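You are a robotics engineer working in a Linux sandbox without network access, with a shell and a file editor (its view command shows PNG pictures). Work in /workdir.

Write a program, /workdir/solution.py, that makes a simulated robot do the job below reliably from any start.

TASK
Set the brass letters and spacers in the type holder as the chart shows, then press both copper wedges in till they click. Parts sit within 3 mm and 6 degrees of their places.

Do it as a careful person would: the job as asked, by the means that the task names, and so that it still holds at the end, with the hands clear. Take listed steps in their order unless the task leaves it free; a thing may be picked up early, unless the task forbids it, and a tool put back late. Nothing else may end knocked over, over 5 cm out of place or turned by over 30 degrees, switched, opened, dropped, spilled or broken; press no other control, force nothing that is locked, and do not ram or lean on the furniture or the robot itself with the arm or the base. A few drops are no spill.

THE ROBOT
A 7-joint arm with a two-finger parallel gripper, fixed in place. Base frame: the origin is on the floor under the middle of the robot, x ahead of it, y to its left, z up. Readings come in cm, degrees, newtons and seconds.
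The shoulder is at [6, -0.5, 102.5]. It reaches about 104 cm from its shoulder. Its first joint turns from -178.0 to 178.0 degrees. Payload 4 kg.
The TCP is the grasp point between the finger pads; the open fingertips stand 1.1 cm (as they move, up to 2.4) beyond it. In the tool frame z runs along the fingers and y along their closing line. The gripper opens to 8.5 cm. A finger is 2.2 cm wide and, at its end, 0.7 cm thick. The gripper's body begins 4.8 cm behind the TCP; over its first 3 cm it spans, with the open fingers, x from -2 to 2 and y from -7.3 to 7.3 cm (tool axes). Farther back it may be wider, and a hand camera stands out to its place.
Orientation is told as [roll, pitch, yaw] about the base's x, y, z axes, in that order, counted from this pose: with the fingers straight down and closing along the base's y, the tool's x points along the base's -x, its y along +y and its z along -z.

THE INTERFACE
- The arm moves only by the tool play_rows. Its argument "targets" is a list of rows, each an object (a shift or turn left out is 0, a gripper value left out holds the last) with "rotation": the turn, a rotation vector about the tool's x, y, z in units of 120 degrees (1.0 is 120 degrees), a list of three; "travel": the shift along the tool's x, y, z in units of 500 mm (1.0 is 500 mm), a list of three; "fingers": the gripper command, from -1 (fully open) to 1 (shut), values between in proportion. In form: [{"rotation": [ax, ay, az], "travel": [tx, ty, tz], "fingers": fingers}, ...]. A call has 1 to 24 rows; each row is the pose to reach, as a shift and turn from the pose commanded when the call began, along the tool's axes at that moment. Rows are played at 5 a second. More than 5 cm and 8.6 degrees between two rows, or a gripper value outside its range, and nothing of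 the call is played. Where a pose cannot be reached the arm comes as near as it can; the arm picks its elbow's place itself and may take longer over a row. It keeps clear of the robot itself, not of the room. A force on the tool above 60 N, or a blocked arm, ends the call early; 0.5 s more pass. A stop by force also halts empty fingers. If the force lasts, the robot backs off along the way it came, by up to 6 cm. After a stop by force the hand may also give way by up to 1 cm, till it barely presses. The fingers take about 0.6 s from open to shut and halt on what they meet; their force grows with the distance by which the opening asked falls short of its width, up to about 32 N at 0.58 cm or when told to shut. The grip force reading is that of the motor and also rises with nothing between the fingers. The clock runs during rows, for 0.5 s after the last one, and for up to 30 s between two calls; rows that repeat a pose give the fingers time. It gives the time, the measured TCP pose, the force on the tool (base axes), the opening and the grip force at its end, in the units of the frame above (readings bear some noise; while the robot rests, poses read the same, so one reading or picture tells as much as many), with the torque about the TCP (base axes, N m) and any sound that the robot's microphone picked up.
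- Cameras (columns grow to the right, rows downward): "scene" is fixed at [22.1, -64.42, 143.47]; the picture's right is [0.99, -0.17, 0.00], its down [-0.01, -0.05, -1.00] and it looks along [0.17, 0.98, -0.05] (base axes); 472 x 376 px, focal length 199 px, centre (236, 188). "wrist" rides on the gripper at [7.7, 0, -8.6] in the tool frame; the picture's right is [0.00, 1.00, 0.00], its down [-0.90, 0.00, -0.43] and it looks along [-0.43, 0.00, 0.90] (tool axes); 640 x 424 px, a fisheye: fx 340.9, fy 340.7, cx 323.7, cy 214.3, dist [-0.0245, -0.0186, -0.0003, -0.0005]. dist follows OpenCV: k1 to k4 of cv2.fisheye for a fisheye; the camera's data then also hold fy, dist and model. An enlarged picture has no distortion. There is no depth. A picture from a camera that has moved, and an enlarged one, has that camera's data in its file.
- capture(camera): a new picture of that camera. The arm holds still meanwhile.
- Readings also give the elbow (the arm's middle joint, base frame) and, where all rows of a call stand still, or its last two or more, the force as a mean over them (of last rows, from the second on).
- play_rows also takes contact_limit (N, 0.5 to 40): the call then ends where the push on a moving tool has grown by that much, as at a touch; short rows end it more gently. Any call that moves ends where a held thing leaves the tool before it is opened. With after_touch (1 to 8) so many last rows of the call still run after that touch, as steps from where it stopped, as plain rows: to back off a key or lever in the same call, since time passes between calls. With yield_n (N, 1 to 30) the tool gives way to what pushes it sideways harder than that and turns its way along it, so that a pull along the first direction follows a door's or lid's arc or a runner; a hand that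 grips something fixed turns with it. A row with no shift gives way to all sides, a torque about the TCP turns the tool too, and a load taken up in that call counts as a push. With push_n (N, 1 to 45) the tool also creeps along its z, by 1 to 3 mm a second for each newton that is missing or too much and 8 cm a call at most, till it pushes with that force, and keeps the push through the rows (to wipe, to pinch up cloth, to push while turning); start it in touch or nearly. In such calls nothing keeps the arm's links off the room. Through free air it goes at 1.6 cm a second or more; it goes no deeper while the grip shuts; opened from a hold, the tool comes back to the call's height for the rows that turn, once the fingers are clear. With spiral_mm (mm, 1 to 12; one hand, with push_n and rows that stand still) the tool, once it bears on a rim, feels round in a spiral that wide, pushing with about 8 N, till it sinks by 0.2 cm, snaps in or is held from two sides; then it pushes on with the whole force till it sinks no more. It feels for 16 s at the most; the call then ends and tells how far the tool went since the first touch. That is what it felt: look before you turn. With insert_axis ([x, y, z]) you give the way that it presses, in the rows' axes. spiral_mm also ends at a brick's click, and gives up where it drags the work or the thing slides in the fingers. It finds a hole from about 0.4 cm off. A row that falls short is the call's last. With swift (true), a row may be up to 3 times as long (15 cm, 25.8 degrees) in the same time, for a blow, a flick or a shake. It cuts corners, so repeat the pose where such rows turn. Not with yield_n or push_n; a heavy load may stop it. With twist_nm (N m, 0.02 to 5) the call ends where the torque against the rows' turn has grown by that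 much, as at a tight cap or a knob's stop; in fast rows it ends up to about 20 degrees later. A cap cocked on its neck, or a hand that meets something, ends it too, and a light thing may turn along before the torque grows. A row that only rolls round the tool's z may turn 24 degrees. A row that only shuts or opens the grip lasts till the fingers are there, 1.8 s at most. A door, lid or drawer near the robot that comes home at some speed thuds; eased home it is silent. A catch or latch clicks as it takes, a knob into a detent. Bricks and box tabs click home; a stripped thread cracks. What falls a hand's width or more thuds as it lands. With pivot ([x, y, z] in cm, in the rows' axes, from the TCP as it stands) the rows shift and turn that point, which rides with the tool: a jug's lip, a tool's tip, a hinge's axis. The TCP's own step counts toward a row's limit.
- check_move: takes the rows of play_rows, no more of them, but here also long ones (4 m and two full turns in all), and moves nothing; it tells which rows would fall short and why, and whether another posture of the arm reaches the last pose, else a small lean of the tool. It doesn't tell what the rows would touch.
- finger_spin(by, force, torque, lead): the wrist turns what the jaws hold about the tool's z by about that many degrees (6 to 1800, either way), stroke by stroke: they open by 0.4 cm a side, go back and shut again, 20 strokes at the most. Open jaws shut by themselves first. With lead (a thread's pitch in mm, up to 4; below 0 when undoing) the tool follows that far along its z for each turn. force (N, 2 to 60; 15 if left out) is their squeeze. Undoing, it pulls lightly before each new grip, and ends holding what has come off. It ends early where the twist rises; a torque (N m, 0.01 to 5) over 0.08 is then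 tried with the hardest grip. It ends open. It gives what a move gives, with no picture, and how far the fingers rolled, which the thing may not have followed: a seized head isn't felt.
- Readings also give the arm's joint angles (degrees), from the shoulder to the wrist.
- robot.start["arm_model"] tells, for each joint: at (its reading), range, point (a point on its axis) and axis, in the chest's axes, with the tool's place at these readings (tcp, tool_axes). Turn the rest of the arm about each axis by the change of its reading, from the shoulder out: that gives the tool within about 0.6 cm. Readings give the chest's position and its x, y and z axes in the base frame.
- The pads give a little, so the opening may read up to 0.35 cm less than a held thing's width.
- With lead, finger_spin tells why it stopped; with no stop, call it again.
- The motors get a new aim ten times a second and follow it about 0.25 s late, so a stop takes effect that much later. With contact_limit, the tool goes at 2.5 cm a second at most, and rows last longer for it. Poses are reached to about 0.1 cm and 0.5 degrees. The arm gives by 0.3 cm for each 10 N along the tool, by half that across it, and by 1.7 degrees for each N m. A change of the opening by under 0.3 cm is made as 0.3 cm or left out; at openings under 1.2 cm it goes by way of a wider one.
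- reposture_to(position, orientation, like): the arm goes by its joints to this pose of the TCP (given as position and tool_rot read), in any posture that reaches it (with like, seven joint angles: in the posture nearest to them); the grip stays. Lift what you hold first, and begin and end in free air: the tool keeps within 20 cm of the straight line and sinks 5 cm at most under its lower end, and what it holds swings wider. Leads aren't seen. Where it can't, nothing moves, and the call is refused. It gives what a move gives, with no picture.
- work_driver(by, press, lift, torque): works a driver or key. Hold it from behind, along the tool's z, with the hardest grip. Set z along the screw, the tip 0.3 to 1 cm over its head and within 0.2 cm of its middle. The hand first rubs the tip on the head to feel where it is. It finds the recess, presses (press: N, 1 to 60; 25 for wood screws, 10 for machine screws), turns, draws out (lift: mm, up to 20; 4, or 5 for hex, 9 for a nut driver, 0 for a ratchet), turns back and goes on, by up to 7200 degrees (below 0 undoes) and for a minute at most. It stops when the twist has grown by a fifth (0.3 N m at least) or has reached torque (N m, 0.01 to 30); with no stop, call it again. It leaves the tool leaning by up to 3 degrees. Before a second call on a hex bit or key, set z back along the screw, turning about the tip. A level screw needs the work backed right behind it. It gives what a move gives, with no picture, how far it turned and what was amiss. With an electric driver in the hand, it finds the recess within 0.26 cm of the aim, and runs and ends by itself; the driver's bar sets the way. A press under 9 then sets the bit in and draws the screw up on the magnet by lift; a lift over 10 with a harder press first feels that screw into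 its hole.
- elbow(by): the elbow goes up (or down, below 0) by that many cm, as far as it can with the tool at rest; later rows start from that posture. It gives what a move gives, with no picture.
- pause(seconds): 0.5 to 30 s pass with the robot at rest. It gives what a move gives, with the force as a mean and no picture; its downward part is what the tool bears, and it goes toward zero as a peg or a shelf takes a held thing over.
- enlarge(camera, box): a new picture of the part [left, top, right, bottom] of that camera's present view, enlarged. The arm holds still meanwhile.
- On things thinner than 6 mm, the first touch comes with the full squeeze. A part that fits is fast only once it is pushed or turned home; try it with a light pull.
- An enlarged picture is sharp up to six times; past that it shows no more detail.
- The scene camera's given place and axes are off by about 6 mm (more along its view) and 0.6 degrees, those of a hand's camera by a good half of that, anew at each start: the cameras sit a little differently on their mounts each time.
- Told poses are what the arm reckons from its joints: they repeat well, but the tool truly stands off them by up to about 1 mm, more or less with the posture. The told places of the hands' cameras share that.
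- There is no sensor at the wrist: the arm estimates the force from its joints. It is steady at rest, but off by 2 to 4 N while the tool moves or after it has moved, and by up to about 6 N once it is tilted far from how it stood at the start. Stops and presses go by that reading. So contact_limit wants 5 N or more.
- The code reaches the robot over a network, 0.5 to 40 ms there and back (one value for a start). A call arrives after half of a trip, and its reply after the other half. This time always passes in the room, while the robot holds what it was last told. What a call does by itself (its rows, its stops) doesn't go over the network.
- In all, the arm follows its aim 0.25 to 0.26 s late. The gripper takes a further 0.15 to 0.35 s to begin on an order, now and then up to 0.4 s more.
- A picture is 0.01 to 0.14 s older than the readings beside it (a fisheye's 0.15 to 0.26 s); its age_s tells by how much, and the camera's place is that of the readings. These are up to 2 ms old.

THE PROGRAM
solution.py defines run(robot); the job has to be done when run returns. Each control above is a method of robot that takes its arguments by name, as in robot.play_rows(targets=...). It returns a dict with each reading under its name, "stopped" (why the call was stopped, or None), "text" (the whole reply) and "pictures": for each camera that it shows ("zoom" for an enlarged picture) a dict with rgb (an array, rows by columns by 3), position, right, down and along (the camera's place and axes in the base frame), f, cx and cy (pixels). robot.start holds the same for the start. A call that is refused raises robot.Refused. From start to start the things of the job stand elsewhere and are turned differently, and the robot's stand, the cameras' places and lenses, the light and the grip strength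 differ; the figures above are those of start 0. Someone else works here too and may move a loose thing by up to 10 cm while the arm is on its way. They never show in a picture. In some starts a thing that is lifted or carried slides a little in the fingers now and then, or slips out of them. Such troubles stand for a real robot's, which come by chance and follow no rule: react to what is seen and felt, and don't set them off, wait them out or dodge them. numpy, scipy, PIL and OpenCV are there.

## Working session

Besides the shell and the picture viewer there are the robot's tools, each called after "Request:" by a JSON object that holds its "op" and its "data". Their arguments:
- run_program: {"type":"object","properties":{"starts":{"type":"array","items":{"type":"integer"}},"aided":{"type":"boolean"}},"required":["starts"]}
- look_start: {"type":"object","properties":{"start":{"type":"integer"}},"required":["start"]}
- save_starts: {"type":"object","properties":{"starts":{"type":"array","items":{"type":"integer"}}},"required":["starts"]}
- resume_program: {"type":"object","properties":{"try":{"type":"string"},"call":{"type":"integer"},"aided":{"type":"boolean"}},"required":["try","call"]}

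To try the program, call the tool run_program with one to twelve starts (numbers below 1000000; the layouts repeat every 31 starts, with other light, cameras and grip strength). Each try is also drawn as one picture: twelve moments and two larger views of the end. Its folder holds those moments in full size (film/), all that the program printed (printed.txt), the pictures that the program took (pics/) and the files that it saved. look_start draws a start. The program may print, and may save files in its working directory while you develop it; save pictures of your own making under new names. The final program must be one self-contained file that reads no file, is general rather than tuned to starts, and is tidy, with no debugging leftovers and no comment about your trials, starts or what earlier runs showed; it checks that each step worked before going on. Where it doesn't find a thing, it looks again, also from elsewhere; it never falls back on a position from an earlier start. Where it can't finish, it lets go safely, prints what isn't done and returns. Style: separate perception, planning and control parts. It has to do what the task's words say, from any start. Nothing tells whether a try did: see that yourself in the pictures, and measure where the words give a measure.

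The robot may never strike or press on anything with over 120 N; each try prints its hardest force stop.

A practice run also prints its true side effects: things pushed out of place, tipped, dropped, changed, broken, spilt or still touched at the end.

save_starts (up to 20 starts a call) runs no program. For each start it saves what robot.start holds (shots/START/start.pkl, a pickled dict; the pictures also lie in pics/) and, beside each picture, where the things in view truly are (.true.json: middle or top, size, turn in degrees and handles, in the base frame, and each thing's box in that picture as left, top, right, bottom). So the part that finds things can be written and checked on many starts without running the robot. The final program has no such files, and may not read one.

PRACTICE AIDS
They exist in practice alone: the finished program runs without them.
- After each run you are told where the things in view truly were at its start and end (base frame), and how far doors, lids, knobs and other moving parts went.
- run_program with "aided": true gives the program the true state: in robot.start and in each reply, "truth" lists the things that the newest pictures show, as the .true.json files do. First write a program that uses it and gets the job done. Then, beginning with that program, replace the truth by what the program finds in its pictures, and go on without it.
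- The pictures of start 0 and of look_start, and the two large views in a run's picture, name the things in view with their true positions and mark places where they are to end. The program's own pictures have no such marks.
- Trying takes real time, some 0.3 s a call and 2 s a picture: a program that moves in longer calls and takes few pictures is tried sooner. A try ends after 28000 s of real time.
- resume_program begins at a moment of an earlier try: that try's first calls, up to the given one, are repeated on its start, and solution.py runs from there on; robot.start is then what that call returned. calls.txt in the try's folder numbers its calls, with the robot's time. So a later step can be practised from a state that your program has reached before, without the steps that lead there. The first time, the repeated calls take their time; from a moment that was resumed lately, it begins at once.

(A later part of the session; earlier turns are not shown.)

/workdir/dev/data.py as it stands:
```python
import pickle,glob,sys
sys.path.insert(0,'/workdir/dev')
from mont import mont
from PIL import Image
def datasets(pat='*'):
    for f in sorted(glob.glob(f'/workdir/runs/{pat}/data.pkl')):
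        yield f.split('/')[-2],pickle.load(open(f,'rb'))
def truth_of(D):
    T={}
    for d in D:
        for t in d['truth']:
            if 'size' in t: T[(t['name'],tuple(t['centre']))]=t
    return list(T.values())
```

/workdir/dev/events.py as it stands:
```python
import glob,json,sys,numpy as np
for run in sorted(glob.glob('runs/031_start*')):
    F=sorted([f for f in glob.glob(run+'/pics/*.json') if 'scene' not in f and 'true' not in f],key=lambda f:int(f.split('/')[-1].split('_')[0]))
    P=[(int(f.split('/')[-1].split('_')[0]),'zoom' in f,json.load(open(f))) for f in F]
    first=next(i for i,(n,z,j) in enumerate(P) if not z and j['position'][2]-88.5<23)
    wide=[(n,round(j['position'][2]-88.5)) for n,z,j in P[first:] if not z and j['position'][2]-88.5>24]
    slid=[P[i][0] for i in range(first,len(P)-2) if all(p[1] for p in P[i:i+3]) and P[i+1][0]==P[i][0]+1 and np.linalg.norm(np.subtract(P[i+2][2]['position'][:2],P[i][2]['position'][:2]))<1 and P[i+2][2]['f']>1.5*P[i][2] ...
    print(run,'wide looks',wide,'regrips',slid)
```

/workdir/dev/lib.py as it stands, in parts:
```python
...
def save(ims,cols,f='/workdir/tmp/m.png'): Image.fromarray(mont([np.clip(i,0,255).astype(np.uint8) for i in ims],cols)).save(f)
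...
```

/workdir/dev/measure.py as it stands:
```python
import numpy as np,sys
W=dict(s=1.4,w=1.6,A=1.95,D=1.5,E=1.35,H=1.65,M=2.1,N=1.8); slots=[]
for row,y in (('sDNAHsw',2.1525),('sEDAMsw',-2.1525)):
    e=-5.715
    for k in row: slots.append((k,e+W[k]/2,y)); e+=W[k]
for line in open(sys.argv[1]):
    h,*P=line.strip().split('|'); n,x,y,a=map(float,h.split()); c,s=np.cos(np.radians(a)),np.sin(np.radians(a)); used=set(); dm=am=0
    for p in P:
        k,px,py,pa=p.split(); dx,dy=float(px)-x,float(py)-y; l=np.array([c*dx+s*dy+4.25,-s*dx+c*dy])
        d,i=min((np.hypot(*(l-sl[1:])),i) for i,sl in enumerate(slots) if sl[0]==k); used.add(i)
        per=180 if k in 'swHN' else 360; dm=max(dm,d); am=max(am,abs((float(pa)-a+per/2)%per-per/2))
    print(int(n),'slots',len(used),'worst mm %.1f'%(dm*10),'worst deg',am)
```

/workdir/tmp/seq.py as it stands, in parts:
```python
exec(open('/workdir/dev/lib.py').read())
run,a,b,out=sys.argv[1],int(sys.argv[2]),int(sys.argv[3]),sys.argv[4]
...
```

Request:
{"op": "run_program", "data": {"starts": [620,623,625,627,629,633,634,637,640,642,646,650]}}

```text
start 620: the program ran to its end; ended at 1093 s after 627 calls; force stops 0; side effects: none; picture: runs/032_start620/film.png
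truly, at the start (base frame, cm): type holder middle [38.4, 40.5, 89.5], turned -47.0 degrees; spacer middle [19.4, 56.6, 90.0], turned -5.0 degrees; letter d block middle [15.6, 69.1, 89.7], turned 50.0 degrees; letter n block middle [67.5, 16.6, 90.2], turned -125.0 degrees; letter a block middle [15.4, 49.9, 89.7], turned -113.0 degrees; letter h block middle [49.1, 30.9, 89.7], turned -87.0 degrees; spacer middle [52.8, 31.2, 89.2], turned 149.0 degrees; spacer middle [37.1, 31.6, 89.5], turned 46.0 degrees; letter e block middle [15.2, 74.4, 89.7], turned 70.0 degrees; letter d block middle [58.1, 7.6, 89.7], turned -136.0 degrees; letter a block middle [28.3, 37.9, 89.7], turned 74.0 degrees; letter m block middle [42.0, 23.9, 89.7], turned -44.0 degrees; spacer middle [66.2, 20.2, 90.0], turned -138.0 degrees; copper wedge middle [28.0, 71.5, 89.3], turned 5.0 degrees; copper wedge middle [73.8, 20.2, 89.3], turned -44.0 degrees; type tray middle [59.5, 20.0, 88.9], turned -45.0 degrees
truly, at the end (base frame, cm): type holder middle [38.4, 40.5, 89.5], turned -47.0 degrees; spacer middle [39.3, 42.6, 90.5], turned -47.0 degrees; letter d block middle [34.7, 47.7, 90.7], turned -47.0 degrees; letter n block middle [35.8, 46.5, 90.7], turned -47.0 degrees; letter a block middle [33.6, 42.5, 90.7], turned -47.0 degrees; letter h block middle [38.3, 43.8, 90.7], turned -47.0 degrees; spacer middle [36.1, 39.7, 90.5], turned 133.0 degrees; spacer middle [33.7, 48.8, 90.5], turned -47.0 degrees; letter e block middle [31.4, 44.8, 90.7], turned -47.0 degrees; letter d block middle [32.4, 43.8, 90.7], turned -47.0 degrees; letter a block middle [37.0, 45.1, 90.7], turned -47.0 degrees; letter m block middle [34.9, 41.0, 90.7], turned -47.0 degrees; spacer middle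 [30.5, 45.8, 90.5], turned -47.0 degrees; copper wedge middle [40.4, 41.5, 90.5], turned 133.0 degrees; copper wedge middle [37.2, 38.6, 90.5], turned 133.0 degrees; letter o block middle [26.5, 53.3, 90.2], turned 133.0 degrees
truly, parts that move: gauge lift key slides from 0 (shut) to 16 (open) mm: -0 at the start, -0 to -0 on the way, -0 at the end; gauge foot slides from 0 (shut) to 16 (open) mm: -0 at the start, -0 to -0 on the way, -0 at the end; top drawer slides from 0 (shut) to 475 (open) mm: 0 at the start, 0 to 0 on the way, 0 at the end
Both rows are set and both wedges have clicked.

start 623: the program ran to its end; ended at 948 s after 559 calls; force stops 0; side effects: none; picture: runs/032_start623/film.png
truly, at the start (base frame, cm): type holder middle [43.2, 45.0, 89.5], turned -44.0 degrees; spacer middle [8.9, 63.0, 89.5], turned 135.0 degrees; letter d block middle [38.7, 64.9, 89.7], turned -66.0 degrees; letter n block middle [52.8, 19.4, 89.7], turned 175.0 degrees; letter a block middle [35.2, 72.4, 89.7], turned 69.0 degrees; letter h block middle [50.8, 29.9, 90.2], turned 18.0 degrees; spacer middle [41.7, 33.0, 89.5], turned -135.0 degrees; spacer middle [60.8, 28.2, 90.0], turned -17.0 degrees; letter e block middle [39.4, 36.9, 89.7], turned -129.0 degrees; letter d block middle [77.6, 29.9, 89.7], turned -172.0 degrees; letter a block middle [35.9, 38.7, 89.7], turned 66.0 degrees; letter m block middle [14.4, 59.8, 89.7], turned -4.0 degrees; spacer middle [56.3, 23.6, 90.0], turned 137.0 degrees; copper wedge middle [25.7, 51.1, 89.3], turned 161.0 degrees; copper wedge middle [44.9, 26.7, 89.3], turned 163.0 degrees; type tray middle [59.5, 27.0, 88.9], turned -45.0 degrees
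truly, at the end (base frame, cm): type holder middle [43.2, 45.0, 89.5], turned -44.0 degrees; spacer middle [41.0, 44.1, 90.5], turned 136.0 degrees; letter d block middle [39.1, 52.0, 90.7], turned -44.0 degrees; letter n block middle [40.3, 50.9, 90.7], turned 136.0 degrees; letter a block middle [38.3, 46.8, 90.7], turned -44.0 degrees; letter h block middle [42.9, 48.3, 90.7], turned -44.0 degrees; spacer middle [38.0, 53.0, 90.5], turned -44.0 degrees; spacer middle [44.0, 47.3, 90.5], turned -44.0 degrees; letter e block middle [36.0, 49.0, 90.7], turned -44.0 degrees; letter d block middle [37.0, 48.0, 90.7], turned -44.0 degrees; letter a block middle [41.6, 49.6, 90.7], turned -44.0 degrees; letter m block middle [39.8, 45.4, 90.7], turned -44.0 degrees; spacer middle [35.0, 49.9, 90.5], turned 136.0 degrees; copper wedge middle [45.1, 46.1, 90.5], turned 136.0 degrees; copper wedge middle [42.1, 43.1, 90.5], turned 135.0 degrees; setting chart middle [59.7, 49.8, 94.1], turned -45.0 degrees
Both rows are set and both wedges have clicked.

start 625: the program ran to its end; ended at 1021 s after 609 calls; force stops 0; side effects: none; picture: runs/032_start625/film.png
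truly, at the start (base frame, cm): type holder middle [40.9, 44.7, 89.5], turned -45.0 degrees; spacer middle [37.2, 58.3, 89.5], turned 74.0 degrees; letter d block middle [30.4, 44.1, 89.7], turned 145.0 degrees; letter n block middle [41.4, 32.1, 89.7], turned -130.0 degrees; letter a block middle [19.2, 52.5, 89.7], turned 102.0 degrees; letter h block middle [52.5, 42.5, 89.7], turned -46.0 degrees; spacer middle [39.0, 36.3, 89.5], turned -54.0 degrees; spacer middle [69.2, 26.3, 90.0], turned -165.0 degrees; letter e block middle [31.6, 71.3, 89.7], turned 72.0 degrees; letter d block middle [46.4, 49.8, 89.7], turned -86.0 degrees; letter a block middle [42.6, 65.6, 89.7], turned -6.0 degrees; letter m block middle [14.3, 71.7, 89.7], turned 40.0 degrees; spacer middle [59.8, 30.1, 90.0], turned 79.0 degrees; copper wedge middle [8.6, 76.9, 89.3], turned -34.0 degrees; copper wedge middle [53.3, 27.5, 89.8], turned 54.0 degrees; letter o block middle [26.5, 60.3, 90.2], turned 133.0 degrees
truly, at the end (base frame, cm): type holder middle [36.9, 46.7, 89.5], turned -45.0 degrees; spacer middle [31.8, 54.8, 90.5], turned -45.0 degrees; letter d block middle [32.9, 53.8, 90.7], turned -45.0 degrees; letter n block middle [34.0, 52.6, 90.7], turned 135.0 degrees; letter a block middle [35.4, 51.3, 90.7], turned -45.0 degrees; letter h block middle [36.7, 50.1, 90.7], turned -45.0 degrees; spacer middle [37.7, 49.0, 90.5], turned -45.0 degrees; spacer middle [34.7, 45.9, 90.5], turned -45.0 degrees; letter e block middle [29.8, 50.8, 90.7], turned -45.0 degrees; letter d block middle [30.8, 49.8, 90.7], turned -45.0 degrees; letter a block middle [32.0, 48.6, 90.7], turned -45.0 degrees; letter m block middle [33.4, 47.1, 90.7], turned -45.0 degrees; spacer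 middle [28.8, 51.8, 90.5], turned 135.0 degrees; copper wedge middle [35.8, 44.8, 90.5], turned 135.0 degrees; copper wedge middle [38.8, 47.9, 90.5], turned -45.0 degrees; letter o block middle [26.5, 60.3, 90.2], turned 133.0 degrees
Both rows are set and both wedges have clicked.

start 627: the program ran to its end; ended at 1024 s after 596 calls; force stops 0; side effects: none; picture: runs/032_start627/film.png
truly, at the start (base frame, cm): type holder middle [33.3, 33.4, 89.5], turned -93.0 degrees; spacer middle [21.8, 69.2, 89.5], turned -173.0 degrees; letter d block middle [9.8, 60.7, 89.7], turned 35.0 degrees; letter n block middle [47.2, 27.9, 89.7], turned 95.0 degrees; letter a block middle [17.8, 39.5, 89.7], turned -103.0 degrees; letter h block middle [68.9, 19.6, 89.7], turned -102.0 degrees; spacer middle [61.0, 12.4, 90.0], turned -29.0 degrees; letter e block middle [1.2, 59.4, 89.7], turned -123.0 degrees; letter d block middle [43.8, 21.0, 89.7], turned 169.0 degrees; letter a block middle [51.0, 31.1, 89.7], turned 18.0 degrees; letter m block middle [30.0, 59.9, 89.7], turned 28.0 degrees; spacer middle [66.5, 9.0, 89.5], turned -152.0 degrees; copper wedge middle [34.6, 57.3, 89.3], turned 33.0 degrees; copper wedge middle [72.2, 16.7, 89.3], turned 7.0 degrees; letter o block middle [23.0, 49.7, 90.2], turned 133.0 degrees; type tray middle [18.9, 53.5, 88.9], turned -45.0 degrees
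truly, at the end (base frame, cm): type holder middle [33.3, 33.4, 89.5], turned -93.0 degrees; spacer middle [35.5, 34.3, 90.5], turned -93.0 degrees; letter d block middle [31.4, 40.0, 90.7], turned -93.0 degrees; letter n block middle [35.8, 39.5, 90.7], turned 87.0 degrees; letter a block middle [35.6, 37.6, 90.7], turned -93.0 degrees; letter h block middle [35.6, 35.8, 90.7], turned -93.0 degrees; spacer middle [31.6, 42.8, 90.5], turned 87.0 degrees; spacer middle [35.9, 42.6, 90.5], turned -93.0 degrees; letter e block middle [31.5, 41.4, 90.7], turned -93.0 degrees; letter d block middle [35.9, 41.1, 90.7], turned -93.0 degrees; letter a block middle [31.4, 38.3, 90.7], turned -93.0 degrees; letter m block middle [31.3, 36.2, 90.7], turned -93.0 degrees; spacer middle [31.2, 34.5, 90.5], turned -94.0 degrees; copper wedge middle [35.4, 32.7, 90.5], turned 86.0 degrees; copper wedge middle [31.1, 32.9, 90.5], turned 87.0 degrees; letter o block middle [23.0, 49.7, 90.2], turned 133.0 degrees
truly, parts that move: gauge lift key slides from 0 (shut) to 16 (open) mm: -0 at the start, -0 to -0 on the way, -0 at the end; gauge foot slides from 0 (shut) to 16 (open) mm: -0 at the start, -0 to -0 on the way, -0 at the end; top drawer slides from 0 (shut) to 475 (open) mm: 0 at the start, 0 to 0 on the way, 0 at the end; hot stamping press ram slides from 0 (shut) to 65 (open) mm: -0 at the start, -0 to -0 on the way, -0 at the end; hot press switch turns from 0 (shut) to 50 (open) degrees: -0 at the start, -0 to -0 on the way, -0 at the end; burnisher switch turns from 0 (shut) to 50 (open) degrees: -0 at the start, -0 to -0 on the way, -0 at the end
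Both rows are set and both wedges have clicked.

start 629: the program ran to its end; ended at 877 s after 533 calls; force stops 0; side effects: none; picture: runs/032_start629/film.png
truly, at the start (base frame, cm): type holder middle [39.4, 32.2, 89.5], turned -46.0 degrees; letter n block middle [72.8, 15.2, 89.7], turned -152.0 degrees; letter h block middle [70.7, 5.9, 89.7], turned 160.0 degrees; spacer middle [52.7, 23.7, 89.5], turned -31.0 degrees; spacer middle [67.5, 13.0, 90.0], turned 70.0 degrees; letter d block middle [61.5, 4.3, 90.2], turned -68.0 degrees; letter m block middle [38.6, 50.9, 89.7], turned -99.0 degrees; spacer middle [32.1, 28.5, 89.5], turned 19.0 degrees; copper wedge middle [21.7, 35.1, 89.3], turned -68.0 degrees; copper wedge middle [46.0, 36.3, 89.3], turned -165.0 degrees; type tray middle [59.5, 12.9, 88.9], turned -45.0 degrees; letter l block middle [58.9, 20.2, 90.2], turned -49.0 degrees
truly, at the end (base frame, cm): type holder middle [39.4, 32.2, 89.5], turned -46.0 degrees; spacer middle [31.4, 37.4, 90.5], turned -46.0 degrees; letter d block middle [35.5, 39.4, 90.7], turned -46.0 degrees; letter n block middle [36.7, 38.2, 90.7], turned -46.0 degrees; letter a block middle [38.0, 36.8, 90.7], turned -46.0 degrees; letter h block middle [39.2, 35.5, 90.7], turned 134.0 degrees; spacer middle [40.2, 34.4, 90.5], turned -46.0 degrees; spacer middle [37.2, 31.4, 90.5], turned 134.0 degrees; letter e block middle [32.4, 36.4, 90.7], turned -46.0 degrees; letter d block middle [33.4, 35.4, 90.7], turned -46.0 degrees; letter a block middle [34.5, 34.1, 90.7], turned -46.0 degrees; letter m block middle [35.9, 32.7, 90.7], turned -46.0 degrees; spacer middle [34.5, 40.4, 90.5], turned -46.0 degrees; copper wedge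 middle [38.3, 30.3, 90.5], turned 134.0 degrees; copper wedge middle [41.4, 33.3, 90.5], turned -47.0 degrees; letter o block middle [26.5, 46.2, 90.2], turned 133.0 degrees
truly, parts that move: top drawer slides from 0 (shut) to 475 (open) mm: 0 at the start, 0 to 0 on the way, 0 at the end; gauge foot slides from 0 (shut) to 16 (open) mm: -0 at the start, -0 to -0 on the way, -0 at the end; gauge lift key slides from 0 (shut) to 16 (open) mm: -0 at the start, -0 to -0 on the way, -0 at the end; burnisher switch turns from 0 (shut) to 50 (open) degrees: -0 at the start, -0 to -0 on the way, -0 at the end; hot stamping press ram slides from 0 (shut) to 65 (open) mm: -0 at the start, -0 to -0 on the way, -0 at the end; lever punch ram slides from 0 (shut) to 36 (open) mm: -0 at the start, -0 to -0 on the way, -0 at the end; second drawer slides from 0 (shut) to 475 (open) mm: 0 at the start, 0 to 0 on the way, 0 at the end; lever punch lever turns from 0 (shut) to 90 (open) degrees: -0 at the start, -0 to -0 on the way, -0 at the end
Both rows are set and both wedges have clicked.

start 633: the program ran to its end; ended at 849 s after 510 calls; force stops 0; side effects: none; picture: runs/032_start633/film.png
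truly, at the start (base frame, cm): type holder middle [38.2, 31.8, 89.5], turned -47.0 degrees; spacer middle [38.8, 47.7, 89.5], turned 152.0 degrees; letter d block middle [40.9, 40.4, 89.7], turned 111.0 degrees; letter a block middle [17.7, 66.3, 89.7], turned -86.0 degrees; spacer middle [74.3, 17.3, 89.5], turned 121.0 degrees; spacer middle [61.9, 18.3, 90.0], turned -135.0 degrees; letter e block middle [32.3, 25.4, 89.7], turned -128.0 degrees; letter d block middle [38.6, 20.3, 89.7], turned -154.0 degrees; letter a block middle [25.6, 33.8, 89.7], turned 151.0 degrees; letter m block middle [29.8, 29.6, 89.7], turned -121.0 degrees; spacer middle [48.8, 32.2, 89.5], turned -117.0 degrees; copper wedge middle [29.1, 50.7, 89.8], turned 14.0 degrees; copper wedge middle [43.6, 15.2, 89.3], turned -20.0 degrees; type tray middle [59.5, 12.9, 88.9], turned -45.0 degrees
truly, at the end (base frame, cm): type holder middle [38.2, 31.8, 89.5], turned -47.0 degrees; spacer middle [33.5, 40.1, 90.5], turned 133.0 degrees; letter d block middle [34.4, 39.0, 90.7], turned -47.0 degrees; letter n block middle [35.5, 37.8, 90.7], turned 133.0 degrees; letter a block middle [33.3, 33.9, 90.7], turned -47.0 degrees; letter h block middle [38.1, 35.2, 90.7], turned 133.0 degrees; spacer middle [35.9, 31.1, 90.5], turned 133.0 degrees; spacer middle [30.3, 37.2, 90.5], turned -47.0 degrees; letter e block middle [31.2, 36.2, 90.7], turned -47.0 degrees; letter d block middle [32.2, 35.1, 90.7], turned -47.0 degrees; letter a block middle [36.8, 36.5, 90.7], turned -47.0 degrees; letter m block middle [34.7, 32.4, 90.7], turned -47.0 degrees; spacer middle [39.1, 34.0, 90.5], turned 133.0 degrees; copper wedge middle [40.1, 32.9, 90.5], turned 133.0 degrees; copper wedge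 middle [37.0, 29.9, 90.5], turned -47.0 degrees; letter o block middle [26.5, 46.2, 90.2], turned 133.0 degrees
truly, parts that move: gauge lift key slides from 0 (shut) to 16 (open) mm: -0 at the start, -0 to -0 on the way, -0 at the end; gauge foot slides from 0 (shut) to 16 (open) mm: -0 at the start, -0 to -0 on the way, -0 at the end; top drawer slides from 0 (shut) to 475 (open) mm: 0 at the start, 0 to 0 on the way, 0 at the end; temperature dial turns from 0 (shut) to 120 (open) degrees: 0 at the start, 0 to 0 on the way, 0 at the end; lever punch ram slides from 0 (shut) to 36 (open) mm: -0 at the start, -0 to -0 on the way, -0 at the end; hot stamping press ram slides from 0 (shut) to 65 (open) mm: -0 at the start, -0 to -0 on the way, -0 at the end; burnisher switch turns from 0 (shut) to 50 (open) degrees: -0 at the start, -0 to -0 on the way, -0 at the end; burnishing wheel turns from 0 (shut) to 360 (open) degrees: 0 at the start, 0 to 0 on the way, 0 at the end
Both rows are set and both wedges have clicked.

start 634: the program ran to its end; ended at 1063 s after 587 calls; force stops 0; side effects: none; picture: runs/032_start634/film.png
truly, at the start (base frame, cm): type holder middle [23.2, 41.2, 89.5], turned -45.0 degrees; spacer middle [17.6, 68.0, 89.5], turned -77.0 degrees; letter d block middle [18.4, 56.2, 89.7], turned -122.0 degrees; letter n block middle [57.7, 27.4, 89.7], turned 116.0 degrees; letter a block middle [-11.9, 63.8, 89.7], turned -8.0 degrees; letter h block middle [34.0, 40.7, 89.7], turned -180.0 degrees; spacer middle [46.5, 12.0, 89.5], turned 25.0 degrees; spacer middle [13.9, 40.5, 89.5], turned 3.0 degrees; letter e block middle [-4.2, 69.8, 89.2], turned 128.0 degrees; letter d block middle [30.3,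 44.2, 89.7], turned -151.0 degrees; letter a block middle [12.4, 66.8, 89.7], turned -116.0 degrees; letter m block middle [3.1, 76.8, 89.7], turned -44.0 degrees; spacer middle [32.6, 30.1, 89.5], turned -45.0 degrees; copper wedge middle [19.5, 62.0, 89.3], turned 78.0 degrees; copper wedge middle [26.5, 26.2, 89.3], turned 86.0 degrees; letter l block middle [41.2, 30.8, 90.2], turned -49.0 degrees
truly, at the end (base frame, cm): type holder middle [23.2, 41.2, 89.5], turned -45.0 degrees; spacer middle [15.1, 46.2, 90.5], turned -45.0 degrees; letter d block middle [17.1, 44.3, 90.7], turned -45.0 degrees; letter n block middle [20.3, 47.1, 90.7], turned 135.0 degrees; letter a block middle [18.3, 43.0, 90.7], turned -45.0 degrees; letter h block middle [22.9, 44.5, 90.7], turned 135.0 degrees; spacer middle [20.9, 40.3, 90.5], turned -45.0 degrees; spacer middle [18.1, 49.3, 90.5], turned 135.0 degrees; letter e block middle [16.1, 45.3, 90.7], turned -45.0 degrees; letter d block middle [19.2, 48.3, 90.7], turned -45.0 degrees; letter a block middle [21.6, 45.8, 90.7], turned -45.0 degrees; letter m block middle [19.7, 41.6, 90.7], turned -45.0 degrees; spacer middle [24.0, 43.4, 90.5], turned -45.0 degrees; copper wedge middle [25.1, 42.3, 90.5], turned 135.0 degrees; copper wedge middle [22.1, 39.2, 90.5], turned -45.0 degrees; letter o block middle [8.8, 56.8, 90.2], turned 133.0 degrees
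truly, parts that move: gauge lift key slides from 0 (shut) to 16 (open) mm: -0 at the start, -0 to -0 on the way, -0 at the end; gauge foot slides from 0 (shut) to 16 (open) mm: -0 at the start, -0 to -0 on the way, -0 at the end; top drawer slides from 0 (shut) to 475 (open) mm: 0 at the start, 0 to 0 on the way, 0 at the end
Both rows are set and both wedges have clicked.

start 637: the program ran to its end; ended at 1025 s after 611 calls; force stops 0; side effects: none; picture: runs/032_start637/film.png
truly, at the start (base frame, cm): type holder middle [47.5, 39.4, 89.5], turned -56.0 degrees; spacer middle [16.1, 67.0, 89.5], turned -67.0 degrees; letter d block middle [12.4, 64.7, 89.7], turned 116.0 degrees; letter n block middle [57.5, 13.8, 89.7], turned -68.0 degrees; letter a block middle [44.7, 62.9, 89.7], turned 65.0 degrees; letter h block middle [61.9, 15.3, 90.2], turned -134.0 degrees; spacer middle [47.0, 27.0, 89.5], turned -65.0 degrees; spacer middle [83.8, 22.7, 89.5], turned 110.0 degrees; letter e block middle [26.3, 44.3, 89.7], turned -47.0 degrees; letter d block middle [66.7, 4.8, 89.7], turned -45.0 degrees; letter a block middle [31.1, 42.3, 89.7], turned -105.0 degrees; letter m block middle [40.6, 31.9, 89.7], turned -85.0 degrees; spacer middle [62.0, 33.6, 89.5], turned 47.0 degrees; copper wedge middle [33.0, 66.8, 89.8], turned 122.0 degrees; copper wedge middle [73.5, 8.9, 89.3], turned 15.0 degrees
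truly, at the end (base frame, cm): type holder middle [47.5, 39.4, 89.5], turned -56.0 degrees; spacer middle [40.5, 45.9, 90.5], turned -56.0 degrees; letter d block middle [44.8, 47.1, 90.7], turned -56.0 degrees; letter n block middle [45.8, 45.8, 90.7], turned -56.0 degrees; letter a block middle [43.0, 42.1, 90.7], turned -56.0 degrees; letter h block middle [47.8, 42.7, 90.7], turned 124.0 degrees; spacer middle [44.0, 48.3, 90.5], turned -56.0 degrees; spacer middle [45.1, 39.0, 90.5], turned 124.0 degrees; letter e block middle [41.2, 44.7, 90.7], turned -56.0 degrees; letter d block middle [42.0, 43.6, 90.7], turned -56.0 degrees; letter a block middle [46.8, 44.2, 90.7], turned -56.0 degrees; letter m block middle [44.2, 40.5, 90.7], turned -56.0 degrees; spacer middle [48.7, 41.5, 90.5], turned -56.0 degrees; copper wedge middle [49.6, 40.2, 90.5], turned 124.0 degrees; copper wedge middle [46.0, 37.7, 90.5], turned -56.0 degrees; letter o block middle [36.0, 54.0, 90.2], turned 128.0 degrees
truly, parts that move: gauge lift key slides from 0 (shut) to 16 (open) mm: -0 at the start, -0 to -0 on the way, -0 at the end; gauge foot slides from 0 (shut) to 16 (open) mm: -0 at the start, -0 to -0 on the way, -0 at the end; top drawer slides from 0 (shut) to 475 (open) mm: 0 at the start, 0 to 0 on the way, 0 at the end; burnisher switch turns from 0 (shut) to 50 (open) degrees: -0 at the start, -0 to -0 on the way, -0 at the end; burnishing wheel turns from 0 (shut) to 360 (open) degrees: 0 at the start, 0 to 0 on the way, 0 at the end
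Both rows are set and both wedges have clicked.

start 640: the program ran to its end; ended at 1064 s after 621 calls; force stops 0; side effects: none; picture: runs/032_start640/film.png
truly, at the start (base frame, cm): type holder middle [31.3, 42.7, 89.5], turned -58.0 degrees; letter d block middle [30.8, 60.4, 89.7], turned 36.0 degrees; letter n block middle [38.6, 18.5, 89.7], turned 58.0 degrees; letter a block middle [27.8, 62.9, 89.7], turned 87.0 degrees; letter h block middle [60.0, 18.6, 89.7], turned 21.0 degrees; spacer middle [51.3, 28.0, 90.0], turned 53.0 degrees; spacer middle [48.6, 24.7, 90.0], turned -138.0 degrees; letter e block middle [26.8, 67.5, 89.7], turned 32.0 degrees; letter d block middle [54.7, 21.7, 90.2], turned -89.0 degrees; letter m block middle [17.1, 40.5, 89.7], turned 153.0 degrees; spacer middle [64.4, 27.0, 89.5], turned 176.0 degrees; copper wedge middle [15.1, 45.0, 89.3], turned -29.0 degrees; copper wedge middle [54.6, 13.2, 89.3], turned -140.0 degrees; type tray middle [48.9, 23.5, 88.9], turned -45.0 degrees; letter l block middle [48.3, 30.8, 90.2], turned -49.0 degrees; setting chart middle [49.1, 46.3, 94.1], turned -45.0 degrees
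truly, at the end (base frame, cm): type holder middle [31.3, 42.7, 89.5], turned -58.0 degrees; spacer middle [29.0, 42.4, 90.5], turned -58.0 degrees; letter d block middle [29.0, 50.5, 90.7], turned -58.0 degrees; letter n block middle [29.9, 49.1, 90.7], turned 122.0 degrees; letter a block middle [30.9, 47.5, 90.7], turned -58.0 degrees; letter h block middle [31.8, 45.9, 90.7], turned -58.0 degrees; spacer middle [28.3, 51.7, 90.5], turned 122.0 degrees; spacer middle [32.7, 44.7, 90.5], turned 122.0 degrees; letter e block middle [25.4, 48.3, 90.7], turned -58.0 degrees; letter d block middle [26.1, 47.1, 90.7], turned -58.0 degrees; letter a block middle [27.0, 45.6, 90.7], turned -58.0 degrees; letter m block middle [28.1, 43.9, 90.7], turned -58.0 degrees; spacer middle [24.6, 49.5, 90.5], turned -58.0 degrees; copper wedge middle [33.5, 43.3, 90.5], turned 122.0 degrees; copper wedge middle [29.8, 41.0, 90.5], turned -58.0 degrees; letter o block middle [15.9, 56.8, 90.2], turned 133.0 degrees
truly, parts that move: gauge lift key slides from 0 (shut) to 16 (open) mm: -0 at the start, -0 to -0 on the way, -0 at the end; gauge foot slides from 0 (shut) to 16 (open) mm: -0 at the start, -0 to -0 on the way, -0 at the end; top drawer slides from 0 (shut) to 475 (open) mm: 0 at the start, 0 to 0 on the way, 0 at the end; lever punch ram slides from 0 (shut) to 36 (open) mm: -0 at the start, -0 to -0 on the way, -0 at the end; lever punch lever turns from 0 (shut) to 90 (open) degrees: -0 at the start, -0 to -0 on the way, -0 at the end; second drawer slides from 0 (shut) to 475 (open) mm: 0 at the start, 0 to 0 on the way, 0 at the end; hot press switch turns from 0 (shut) to 50 (open) degrees: -0 at the start, -0 to -0 on the way, -0 at the end; hot stamping press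 ram slides from 0 (shut) to 65 (open) mm: -0 at the start, -0 to -0 on the way, -0 at the end
Both rows are set and both wedges have clicked.

start 642: the program ran to its end; ended at 940 s after 548 calls; force stops 0; side effects: none; picture: runs/032_start642/film.png
truly, at the start (base frame, cm): type holder middle [37.3, 34.1, 89.5], turned -45.0 degrees; spacer middle [17.8, 73.5, 89.5], turned -1.0 degrees; letter d block middle [22.0, 39.6, 89.7], turned -171.0 degrees; letter n block middle [33.8, 27.3, 89.7], turned -161.0 degrees; letter a block middle [29.5, 31.4, 89.7], turned -178.0 degrees; letter h block middle [39.5, 18.3, 89.7], turned -27.0 degrees; spacer middle [58.5, 3.3, 89.5], turned 121.0 degrees; spacer middle [56.4, 11.2, 90.0], turned -167.0 degrees; letter e block middle [20.7, 46.0, 90.2], turned -115.0 degrees; letter d block middle [72.0, 19.0, 89.7], turned 153.0 degrees; letter a block middle [5.1, 64.6, 89.7], turned -38.0 degrees; letter m block middle [18.3, 56.7, 90.2], turned -136.0 degrees; spacer middle [38.1, 22.6, 89.5], turned 24.0 degrees; copper wedge middle [30.4, 47.6, 89.3], turned 52.0 degrees; copper wedge middle [50.2, 32.0, 89.3], turned 139.0 degrees; letter l block middle [55.4, 23.7, 90.2], turned -49.0 degrees
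truly, at the end (base frame, cm): type holder middle [37.3, 34.1, 89.5], turned -45.0 degrees; spacer middle [38.1, 36.3, 90.5], turned -45.0 degrees; letter d block middle [33.3, 41.2, 90.7], turned -45.0 degrees; letter n block middle [34.5, 40.0, 90.7], turned 135.0 degrees; letter a block middle [35.8, 38.7, 90.7], turned -45.0 degrees; letter h block middle [37.1, 37.4, 90.7], turned -45.0 degrees; spacer middle [29.2, 39.1, 90.5], turned 135.0 degrees; spacer middle [35.1, 33.3, 90.5], turned 135.0 degrees; letter e block middle [30.2, 38.2, 90.7], turned -45.0 degrees; letter d block middle [31.2, 37.2, 90.7], turned -45.0 degrees; letter a block middle [32.4, 36.0, 90.7], turned -45.0 degrees; letter m block middle [33.9, 34.5, 90.7], turned -45.0 degrees; spacer middle [32.3, 42.2, 90.5], turned -45.0 degrees; copper wedge middle [39.3, 35.2, 90.5], turned 135.0 degrees; copper wedge middle [36.2, 32.2, 90.5], turned -45.0 degrees; letter o block middle [22.8, 51.4, 90.2], turned 137.0 degrees
truly, parts that move: gauge lift key slides from 0 (shut) to 16 (open) mm: -0 at the start, -0 to -0 on the way, -0 at the end; top drawer slides from 0 (shut) to 475 (open) mm: 0 at the start, 0 to 0 on the way, 0 at the end
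Both rows are set and both wedges have clicked.

start 646: the program ran to its end; ended at 820 s after 485 calls; force stops 0; side effects: none; picture: runs/032_start646/film.png
truly, at the start (base frame, cm): type holder middle [33.8, 30.6, 89.5], turned -45.0 degrees; spacer middle [3.7, 62.1, 89.5], turned -8.0 degrees; letter d block middle [23.3, 47.7, 90.2], turned 132.0 degrees; letter n block middle [37.6, 16.1, 89.7], turned 141.0 degrees; letter a block middle [16.2, 42.0, 90.2], turned -75.0 degrees; letter h block middle [47.4, 26.8, 89.7], turned 43.0 degrees; spacer middle [20.0, 34.5, 89.5], turned -119.0 degrees; spacer middle [54.0, 3.7, 90.0], turned -65.0 degrees; letter e block middle [30.9, 47.0, 89.7], turned -25.0 degrees; letter d block middle [60.6, 12.5, 90.2], turned -178.0 degrees; letter a block middle [27.3, 57.0, 89.7], turned 2.0 degrees; letter m block middle [25.5, 26.7, 89.7], turned -51.0 degrees; spacer middle [56.7, 0.6, 89.5], turned -74.0 degrees; copper wedge middle [24.5, 42.2, 89.3], turned -171.0 degrees; copper wedge middle [68.9, 17.9, 89.3], turned 140.0 degrees; letter o block middle [18.4, 47.3, 90.2], turned 130.0 degrees
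truly, at the end (base frame, cm): type holder middle [33.8, 30.6, 89.5], turned -45.0 degrees; spacer middle [25.7, 35.6, 90.5], turned -45.0 degrees; letter d block middle [29.8, 37.7, 90.7], turned -45.0 degrees; letter n block middle [30.9, 36.5, 90.7], turned 135.0 degrees; letter a block middle [32.2, 35.1, 90.7], turned -45.0 degrees; letter h block middle [33.5, 33.9, 90.7], turned -45.0 degrees; spacer middle [28.7, 38.7, 90.5], turned 135.0 degrees; spacer middle [34.6, 32.8, 90.5], turned -45.0 degrees; letter e block middle [26.6, 34.6, 90.7], turned -45.0 degrees; letter d block middle [27.6, 33.6, 90.7], turned -45.0 degrees; letter a block middle [28.9, 32.4, 90.7], turned -45.0 degrees; letter m block middle [30.3, 31.0, 90.7], turned -45.0 degrees; spacer middle [31.5, 29.7, 90.5], turned -45.0 degrees; copper wedge middle [35.7, 31.7, 90.5], turned 135.0 degrees; copper wedge middle [32.7, 28.6, 90.5], turned 135.0 degrees; letter o block middle [18.4, 47.3, 90.2], turned 130.0 degrees
truly, parts that move: gauge lift key slides from 0 (shut) to 16 (open) mm: -0 at the start, -0 to -0 on the way, -0 at the end; gauge foot slides from 0 (shut) to 16 (open) mm: -0 at the start, -0 to -0 on the way, -0 at the end; top drawer slides from 0 (shut) to 475 (open) mm: 0 at the start, 0 to 0 on the way, 0 at the end; lever punch ram slides from 0 (shut) to 36 (open) mm: -0 at the start, -0 to -0 on the way, -0 at the end; second drawer slides from 0 (shut) to 475 (open) mm: 0 at the start, 0 to 0 on the way, 0 at the end; hot press switch turns from 0 (shut) to 50 (open) degrees: -0 at the start, -0 to -0 on the way, -0 at the end; burnishing wheel turns from 0 (shut) to 360 (open) degrees: 0 at the start, 0 to 0 on the way, 0 at the end; hot stamping press ram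 slides from 0 (shut) to 65 (open) mm: -0 at the start, -0 to -0 on the way, -0 at the end
Both rows are set and both wedges have clicked.

start 650: the program ran to its end; ended at 897 s after 545 calls; force stops 0; side effects: none; picture: runs/032_start650/film.png
truly, at the start (base frame, cm): type holder middle [41.3, 35.5, 89.5], turned -51.0 degrees; spacer middle [38.5, 61.3, 89.5], turned 165.0 degrees; letter d block middle [30.3, 35.1, 89.7], turned 17.0 degrees; letter n block middle [55.0, 27.2, 89.7], turned 20.0 degrees; letter a block middle [40.9, 56.8, 89.7], turned -37.0 degrees; letter h block middle [58.6, 4.8, 89.7], turned 51.0 degrees; spacer middle [40.3, 25.2, 89.5], turned -115.0 degrees; spacer middle [54.4, 12.1, 89.5], turned 82.0 degrees; letter e block middle [33.0, 67.8, 89.7], turned 76.0 degrees; letter d block middle [48.8, 21.8, 89.7], turned 78.0 degrees; letter a block middle [19.7, 59.3, 90.2], turned -129.0 degrees; letter m block middle [29.0, 55.0, 90.2], turned 33.0 degrees; spacer middle [51.8, 36.6, 89.5], turned -5.0 degrees; copper wedge middle [11.3, 56.1, 89.3], turned -111.0 degrees; copper wedge middle [79.1, 17.3, 89.3], turned -21.0 degrees; type tray middle [63.1, 16.4, 88.9], turned -45.0 degrees
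truly, at the end (base frame, cm): type holder middle [41.3, 35.5, 89.5], turned -51.0 degrees; spacer middle [39.0, 34.9, 90.5], turned 129.0 degrees; letter d block middle [38.1, 43.0, 90.7], turned -52.0 degrees; letter n block middle [39.1, 41.7, 90.7], turned -52.0 degrees; letter a block middle [40.3, 40.2, 90.7], turned -52.0 degrees; letter h block middle [41.4, 38.8, 90.7], turned 128.0 degrees; spacer middle [33.8, 41.4, 90.5], turned 129.0 degrees; spacer middle [42.4, 37.6, 90.5], turned 128.0 degrees; letter e block middle [34.7, 40.4, 90.7], turned -51.0 degrees; letter d block middle [35.6, 39.2, 90.7], turned -51.0 degrees; letter a block middle [36.7, 37.9, 90.7], turned -51.0 degrees; letter m block middle [37.9, 36.3, 90.7], turned -51.0 degrees; spacer middle [37.2, 44.1, 90.5], turned -52.0 degrees; copper wedge middle [43.3, 36.4, 90.5], turned -51.0 degrees; copper wedge middle [40.0, 33.7, 90.5], turned -51.0 degrees; letter o block middle [30.0, 49.7, 90.2], turned 133.0 degrees
truly, parts that move: gauge lift key slides from 0 (shut) to 16 (open) mm: -0 at the start, -0 to -0 on the way, -0 at the end; gauge foot slides from 0 (shut) to 16 (open) mm: -0 at the start, -0 to -0 on the way, -0 at the end; top drawer slides from 0 (shut) to 475 (open) mm: 0 at the start, 0 to 0 on the way, 0 at the end; lever punch ram slides from 0 (shut) to 36 (open) mm: -0 at the start, -0 to -0 on the way, -0 at the end; temperature dial turns from 0 (shut) to 120 (open) degrees: 0 at the start, 0 to 0 on the way, 0 at the end; hot stamping press ram slides from 0 (shut) to 65 (open) mm: -0 at the start, -0 to -0 on the way, -0 at the end; hot press switch turns from 0 (shut) to 50 (open) degrees: -0 at the start, -0 to -0 on the way, -0 at the end; burnisher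 switch turns from 0 (shut) to 50 (open) degrees: -0 at the start, -0 to -0 on the way, -0 at the end
Both rows are set and both wedges have clicked.
```

```bash
cd /workdir && python3 dev/lint.py solution.py; cmp solution.py tmp/cand_v3.py && echo unchanged
```

```text
unused globals ['run']
unknown attrs ['Refused', 'capture', 'enlarge', 'equations', 'fun', 'neighbors', 'play_rows', 'reposture_to', 'simplices', 'start']
unused attrs []
unchanged
```

```bash
cd /workdir && cat > tmp/ends.txt <<'EOF'
620 38.4 40.5 -47|s 39.3 42.6 -47|D 34.7 47.7 -47|N 35.8 46.5 -47|A 33.6 42.5 -47|H 38.3 43.8 -47|s 36.1 39.7 133|s 33.7 48.8 -47|E 31.4 44.8 -47|D 32.4 43.8 -47|A 37.0 45.1 -47|M 34.9 41.0 -47|s 30.5 45.8 -47|w 40.4 41.5 133|w 37.2 38.6 133
623 43.2 45.0 -44|s 41.0 44.1 136|D 39.1 52.0 -44|N 40.3 50.9 136|A 38.3 46.8 -44|H 42.9 48.3 -44|s 38.0 53.0 -44|s 44.0 47.3 -44|E 36.0 49.0 -44|D 37.0 48.0 -44|A 41.6 49.6 -44|M 39.8 45.4 -44|s 35.0 49.9 136|w 45.1 46.1 136|w 42.1 43.1 135
625 36.9 46.7 -45|s 31.8 54.8 -45|D 32.9 53.8 -45|N 34.0 52.6 135|A 35.4 51.3 -45|H 36.7 50.1 -45|s 37.7 49.0 -45|s 34.7 45.9 -45|E 29.8 50.8 -45|D 30.8 49.8 -45|A 32.0 48.6 -45|M 33.4 47.1 -45|s 28.8 51.8 135|w 35.8 44.8 135|w 38.8 47.9 -45
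627 33.3 33.4 -93|s 35.5 34.3 -93|D 31.4 40.0 -93|N 35.8 39.5 87|A 35.6 37.6 -93|H 35.6 35.8 -93|s 31.6 42.8 87|s 35.9 42.6 -93|E 31.5 41.4 -93|D 35.9 41.1 -93|A 31.4 38.3 -93|M 31.3 36.2 -93|s 31.2 34.5 -94|w 35.4 32.7 86|w 31.1 32.9 87
629 39.4 32.2 -46|s 31.4 37.4 -46|D 35.5 39.4 -46|N 36.7 38.2 -46|A 38.0 36.8 -46|H 39.2 35.5 134|s 40.2 34.4 -46|s 37.2 31.4 134|E 32.4 36.4 -46|D 33.4 35.4 -46|A 34.5 34.1 -46|M 35.9 32.7 -46|s 34.5 40.4 -46|w 38.3 30.3 134|w 41.4 33.3 -47
633 38.2 31.8 -47|s 33.5 40.1 133|D 34.4 39.0 -47|N 35.5 37.8 133|A 33.3 33.9 -47|H 38.1 35.2 133|s 35.9 31.1 133|s 30.3 37.2 -47|E 31.2 36.2 -47|D 32.2 35.1 -47|A 36.8 36.5 -47|M 34.7 32.4 -47|s 39.1 34.0 133|w 40.1 32.9 133|w 37.0 29.9 -47
634 23.2 41.2 -45|s 15.1 46.2 -45|D 17.1 44.3 -45|N 20.3 47.1 135|A 18.3 43.0 -45|H 22.9 44.5 135|s 20.9 40.3 -45|s 18.1 49.3 135|E 16.1 45.3 -45|D 19.2 48.3 -45|A 21.6 45.8 -45|M 19.7 41.6 -45|s 24.0 43.4 -45|w 25.1 42.3 135|w 22.1 39.2 -45
637 47.5 39.4 -56|s 40.5 45.9 -56|D 44.8 47.1 -56|N 45.8 45.8 -56|A 43.0 42.1 -56|H 47.8 42.7 124|s 44.0 48.3 -56|s 45.1 39.0 124|E 41.2 44.7 -56|D 42.0 43.6 -56|A 46.8 44.2 -56|M 44.2 40.5 -56|s 48.7 41.5 -56|w 49.6 40.2 124|w 46.0 37.7 -56
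640 31.3 42.7 -58|s 29.0 42.4 -58|D 29.0 50.5 -58|N 29.9 49.1 122|A 30.9 47.5 -58|H 31.8 45.9 -58|s 28.3 51.7 122|s 32.7 44.7 122|E 25.4 48.3 -58|D 26.1 47.1 -58|A 27.0 45.6 -58|M 28.1 43.9 -58|s 24.6 49.5 -58|w 33.5 43.3 122|w 29.8 41.0 -58
642 37.3 34.1 -45|s 38.1 36.3 -45|D 33.3 41.2 -45|N 34.5 40.0 135|A 35.8 38.7 -45|H 37.1 37.4 -45|s 29.2 39.1 135|s 35.1 33.3 135|E 30.2 38.2 -45|D 31.2 37.2 -45|A 32.4 36.0 -45|M 33.9 34.5 -45|s 32.3 42.2 -45|w 39.3 35.2 135|w 36.2 32.2 -45
646 33.8 30.6 -45|s 25.7 35.6 -45|D 29.8 37.7 -45|N 30.9 36.5 135|A 32.2 35.1 -45|H 33.5 33.9 -45|s 28.7 38.7 135|s 34.6 32.8 -45|E 26.6 34.6 -45|D 27.6 33.6 -45|A 28.9 32.4 -45|M 30.3 31.0 -45|s 31.5 29.7 -45|w 35.7 31.7 135|w 32.7 28.6 135
650 41.3 35.5 -51|s 39.0 34.9 129|D 38.1 43.0 -52|N 39.1 41.7 -52|A 40.3 40.2 -52|H 41.4 38.8 128|s 33.8 41.4 129|s 42.4 37.6 128|E 34.7 40.4 -51|D 35.6 39.2 -51|A 36.7 37.9 -51|M 37.9 36.3 -51|s 37.2 44.1 -52|w 43.3 36.4 -51|w 40.0 33.7 -51
EOF
python3 dev/measure.py tmp/ends.txt; sed -i "s#runs/031_start\*#runs/032_start*#" dev/events.py && python3 dev/events.py
cat > tmp/endm.py <<'EOF'
exec(open('/workdir/dev/lib.py').read())
ims=[]
for r in sorted(glob.glob('/workdir/runs/032_start*')):
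    im=np.array(Image.open(r+'/film.png').convert('RGB'))[600:,655:1265]
    im=cv2.resize(im,(480,315),interpolation=cv2.INTER_AREA); cv2.putText(im,r[-3:],(4,18),0,0.6,(0,255,255),2); ims.append(im)
save(ims,4,'/workdir/tmp/ends32.png')
EOF
python3 tmp/endm.py
```

```text
620 slots 14 worst mm 1.0 worst deg 0
623 slots 14 worst mm 0.8 worst deg 1.0
625 slots 14 worst mm 1.2 worst deg 0
627 slots 14 worst mm 0.9 worst deg 1.0
629 slots 14 worst mm 0.9 worst deg 1.0
633 slots 14 worst mm 1.4 worst deg 0
634 slots 14 worst mm 1.1 worst deg 0
637 slots 14 worst mm 1.2 worst deg 0
640 slots 14 worst mm 1.3 worst deg 0
642 slots 14 worst mm 1.1 worst deg 0
646 slots 14 worst mm 1.2 worst deg 0
650 slots 14 worst mm 1.3 worst deg 1.0
runs/032_start620 wide looks [(253, 30), (335, 30)] regrips []
runs/032_start623 wide looks [(366, 30)] regrips []
runs/032_start625 wide looks [] regrips []
runs/032_start627 wide looks [(386, 30)] regrips []
runs/032_start629 wide looks [(142, 30), (274, 30)] regrips []
runs/032_start633 wide looks [(455, 30)] regrips []
runs/032_start634 wide looks [] regrips []
runs/032_start637 wide looks [(277, 30), (286, 30), (603, 30)] regrips []
runs/032_start640 wide looks [(599, 30)] regrips []
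runs/032_start642 wide looks [(247, 30), (454, 30), (469, 30)] regrips []
runs/032_start646 wide looks [(389, 30)] regrips []
runs/032_start650 wide looks [] regrips []
```

View /workdir/tmp/ends32.png

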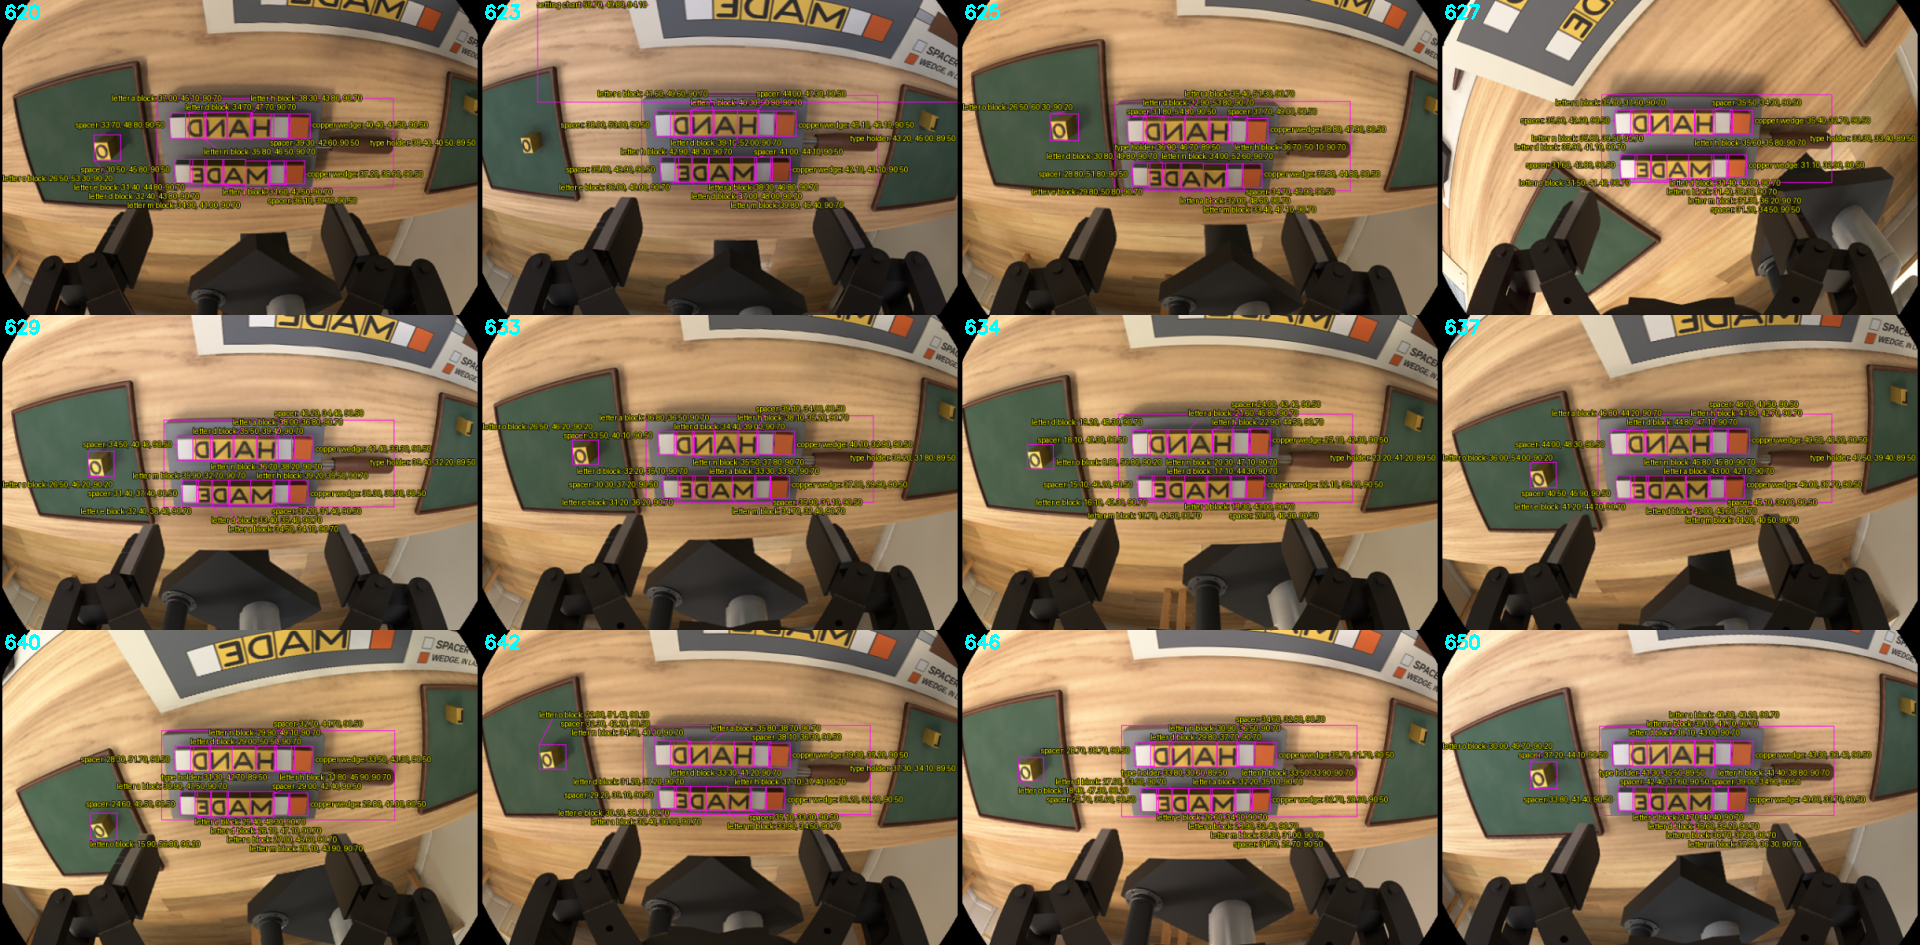

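```bash
cd /workdir && cat > tmp/chk4.py <<'EOF'
exec(open('/workdir/dev/lib.py').read())
EV=[('620',253),('620',335),('623',366),('627',386),('629',142),('629',274),('633',455),('637',277),('637',286),('637',603),('640',599),('642',247),('642',454),('642',469),('646',389)]
for part,evs in enumerate((EV[:7],EV[7:])):
    ims=[]
    for s,n in evs:
        F=sorted([f for f in glob.glob(f'/workdir/runs/032_start{s}/pics/*.png') if 'scene' not in f],key=lambda f:int(f.split('/')[-1].split('_')[0]))
        i=[k for k,f in enumerate(F) if int(f.split('/')[-1].split('_')[0])==n][0]
        for f in F[i-4:i+4]:
            im=cv2.resize(np.array(Image.open(f).convert('RGB')),(245,170),interpolation=cv2.INTER_AREA)
            cv2.putText(im,s+' '+f.split('/')[-1][:5],(2,14),0,0.5,(0,255,255),1); ims.append(im)
    save(ims,8,f'/workdir/tmp/mf{part}.png')
EOF
python3 tmp/chk4.py
```

```text
(no output)
```

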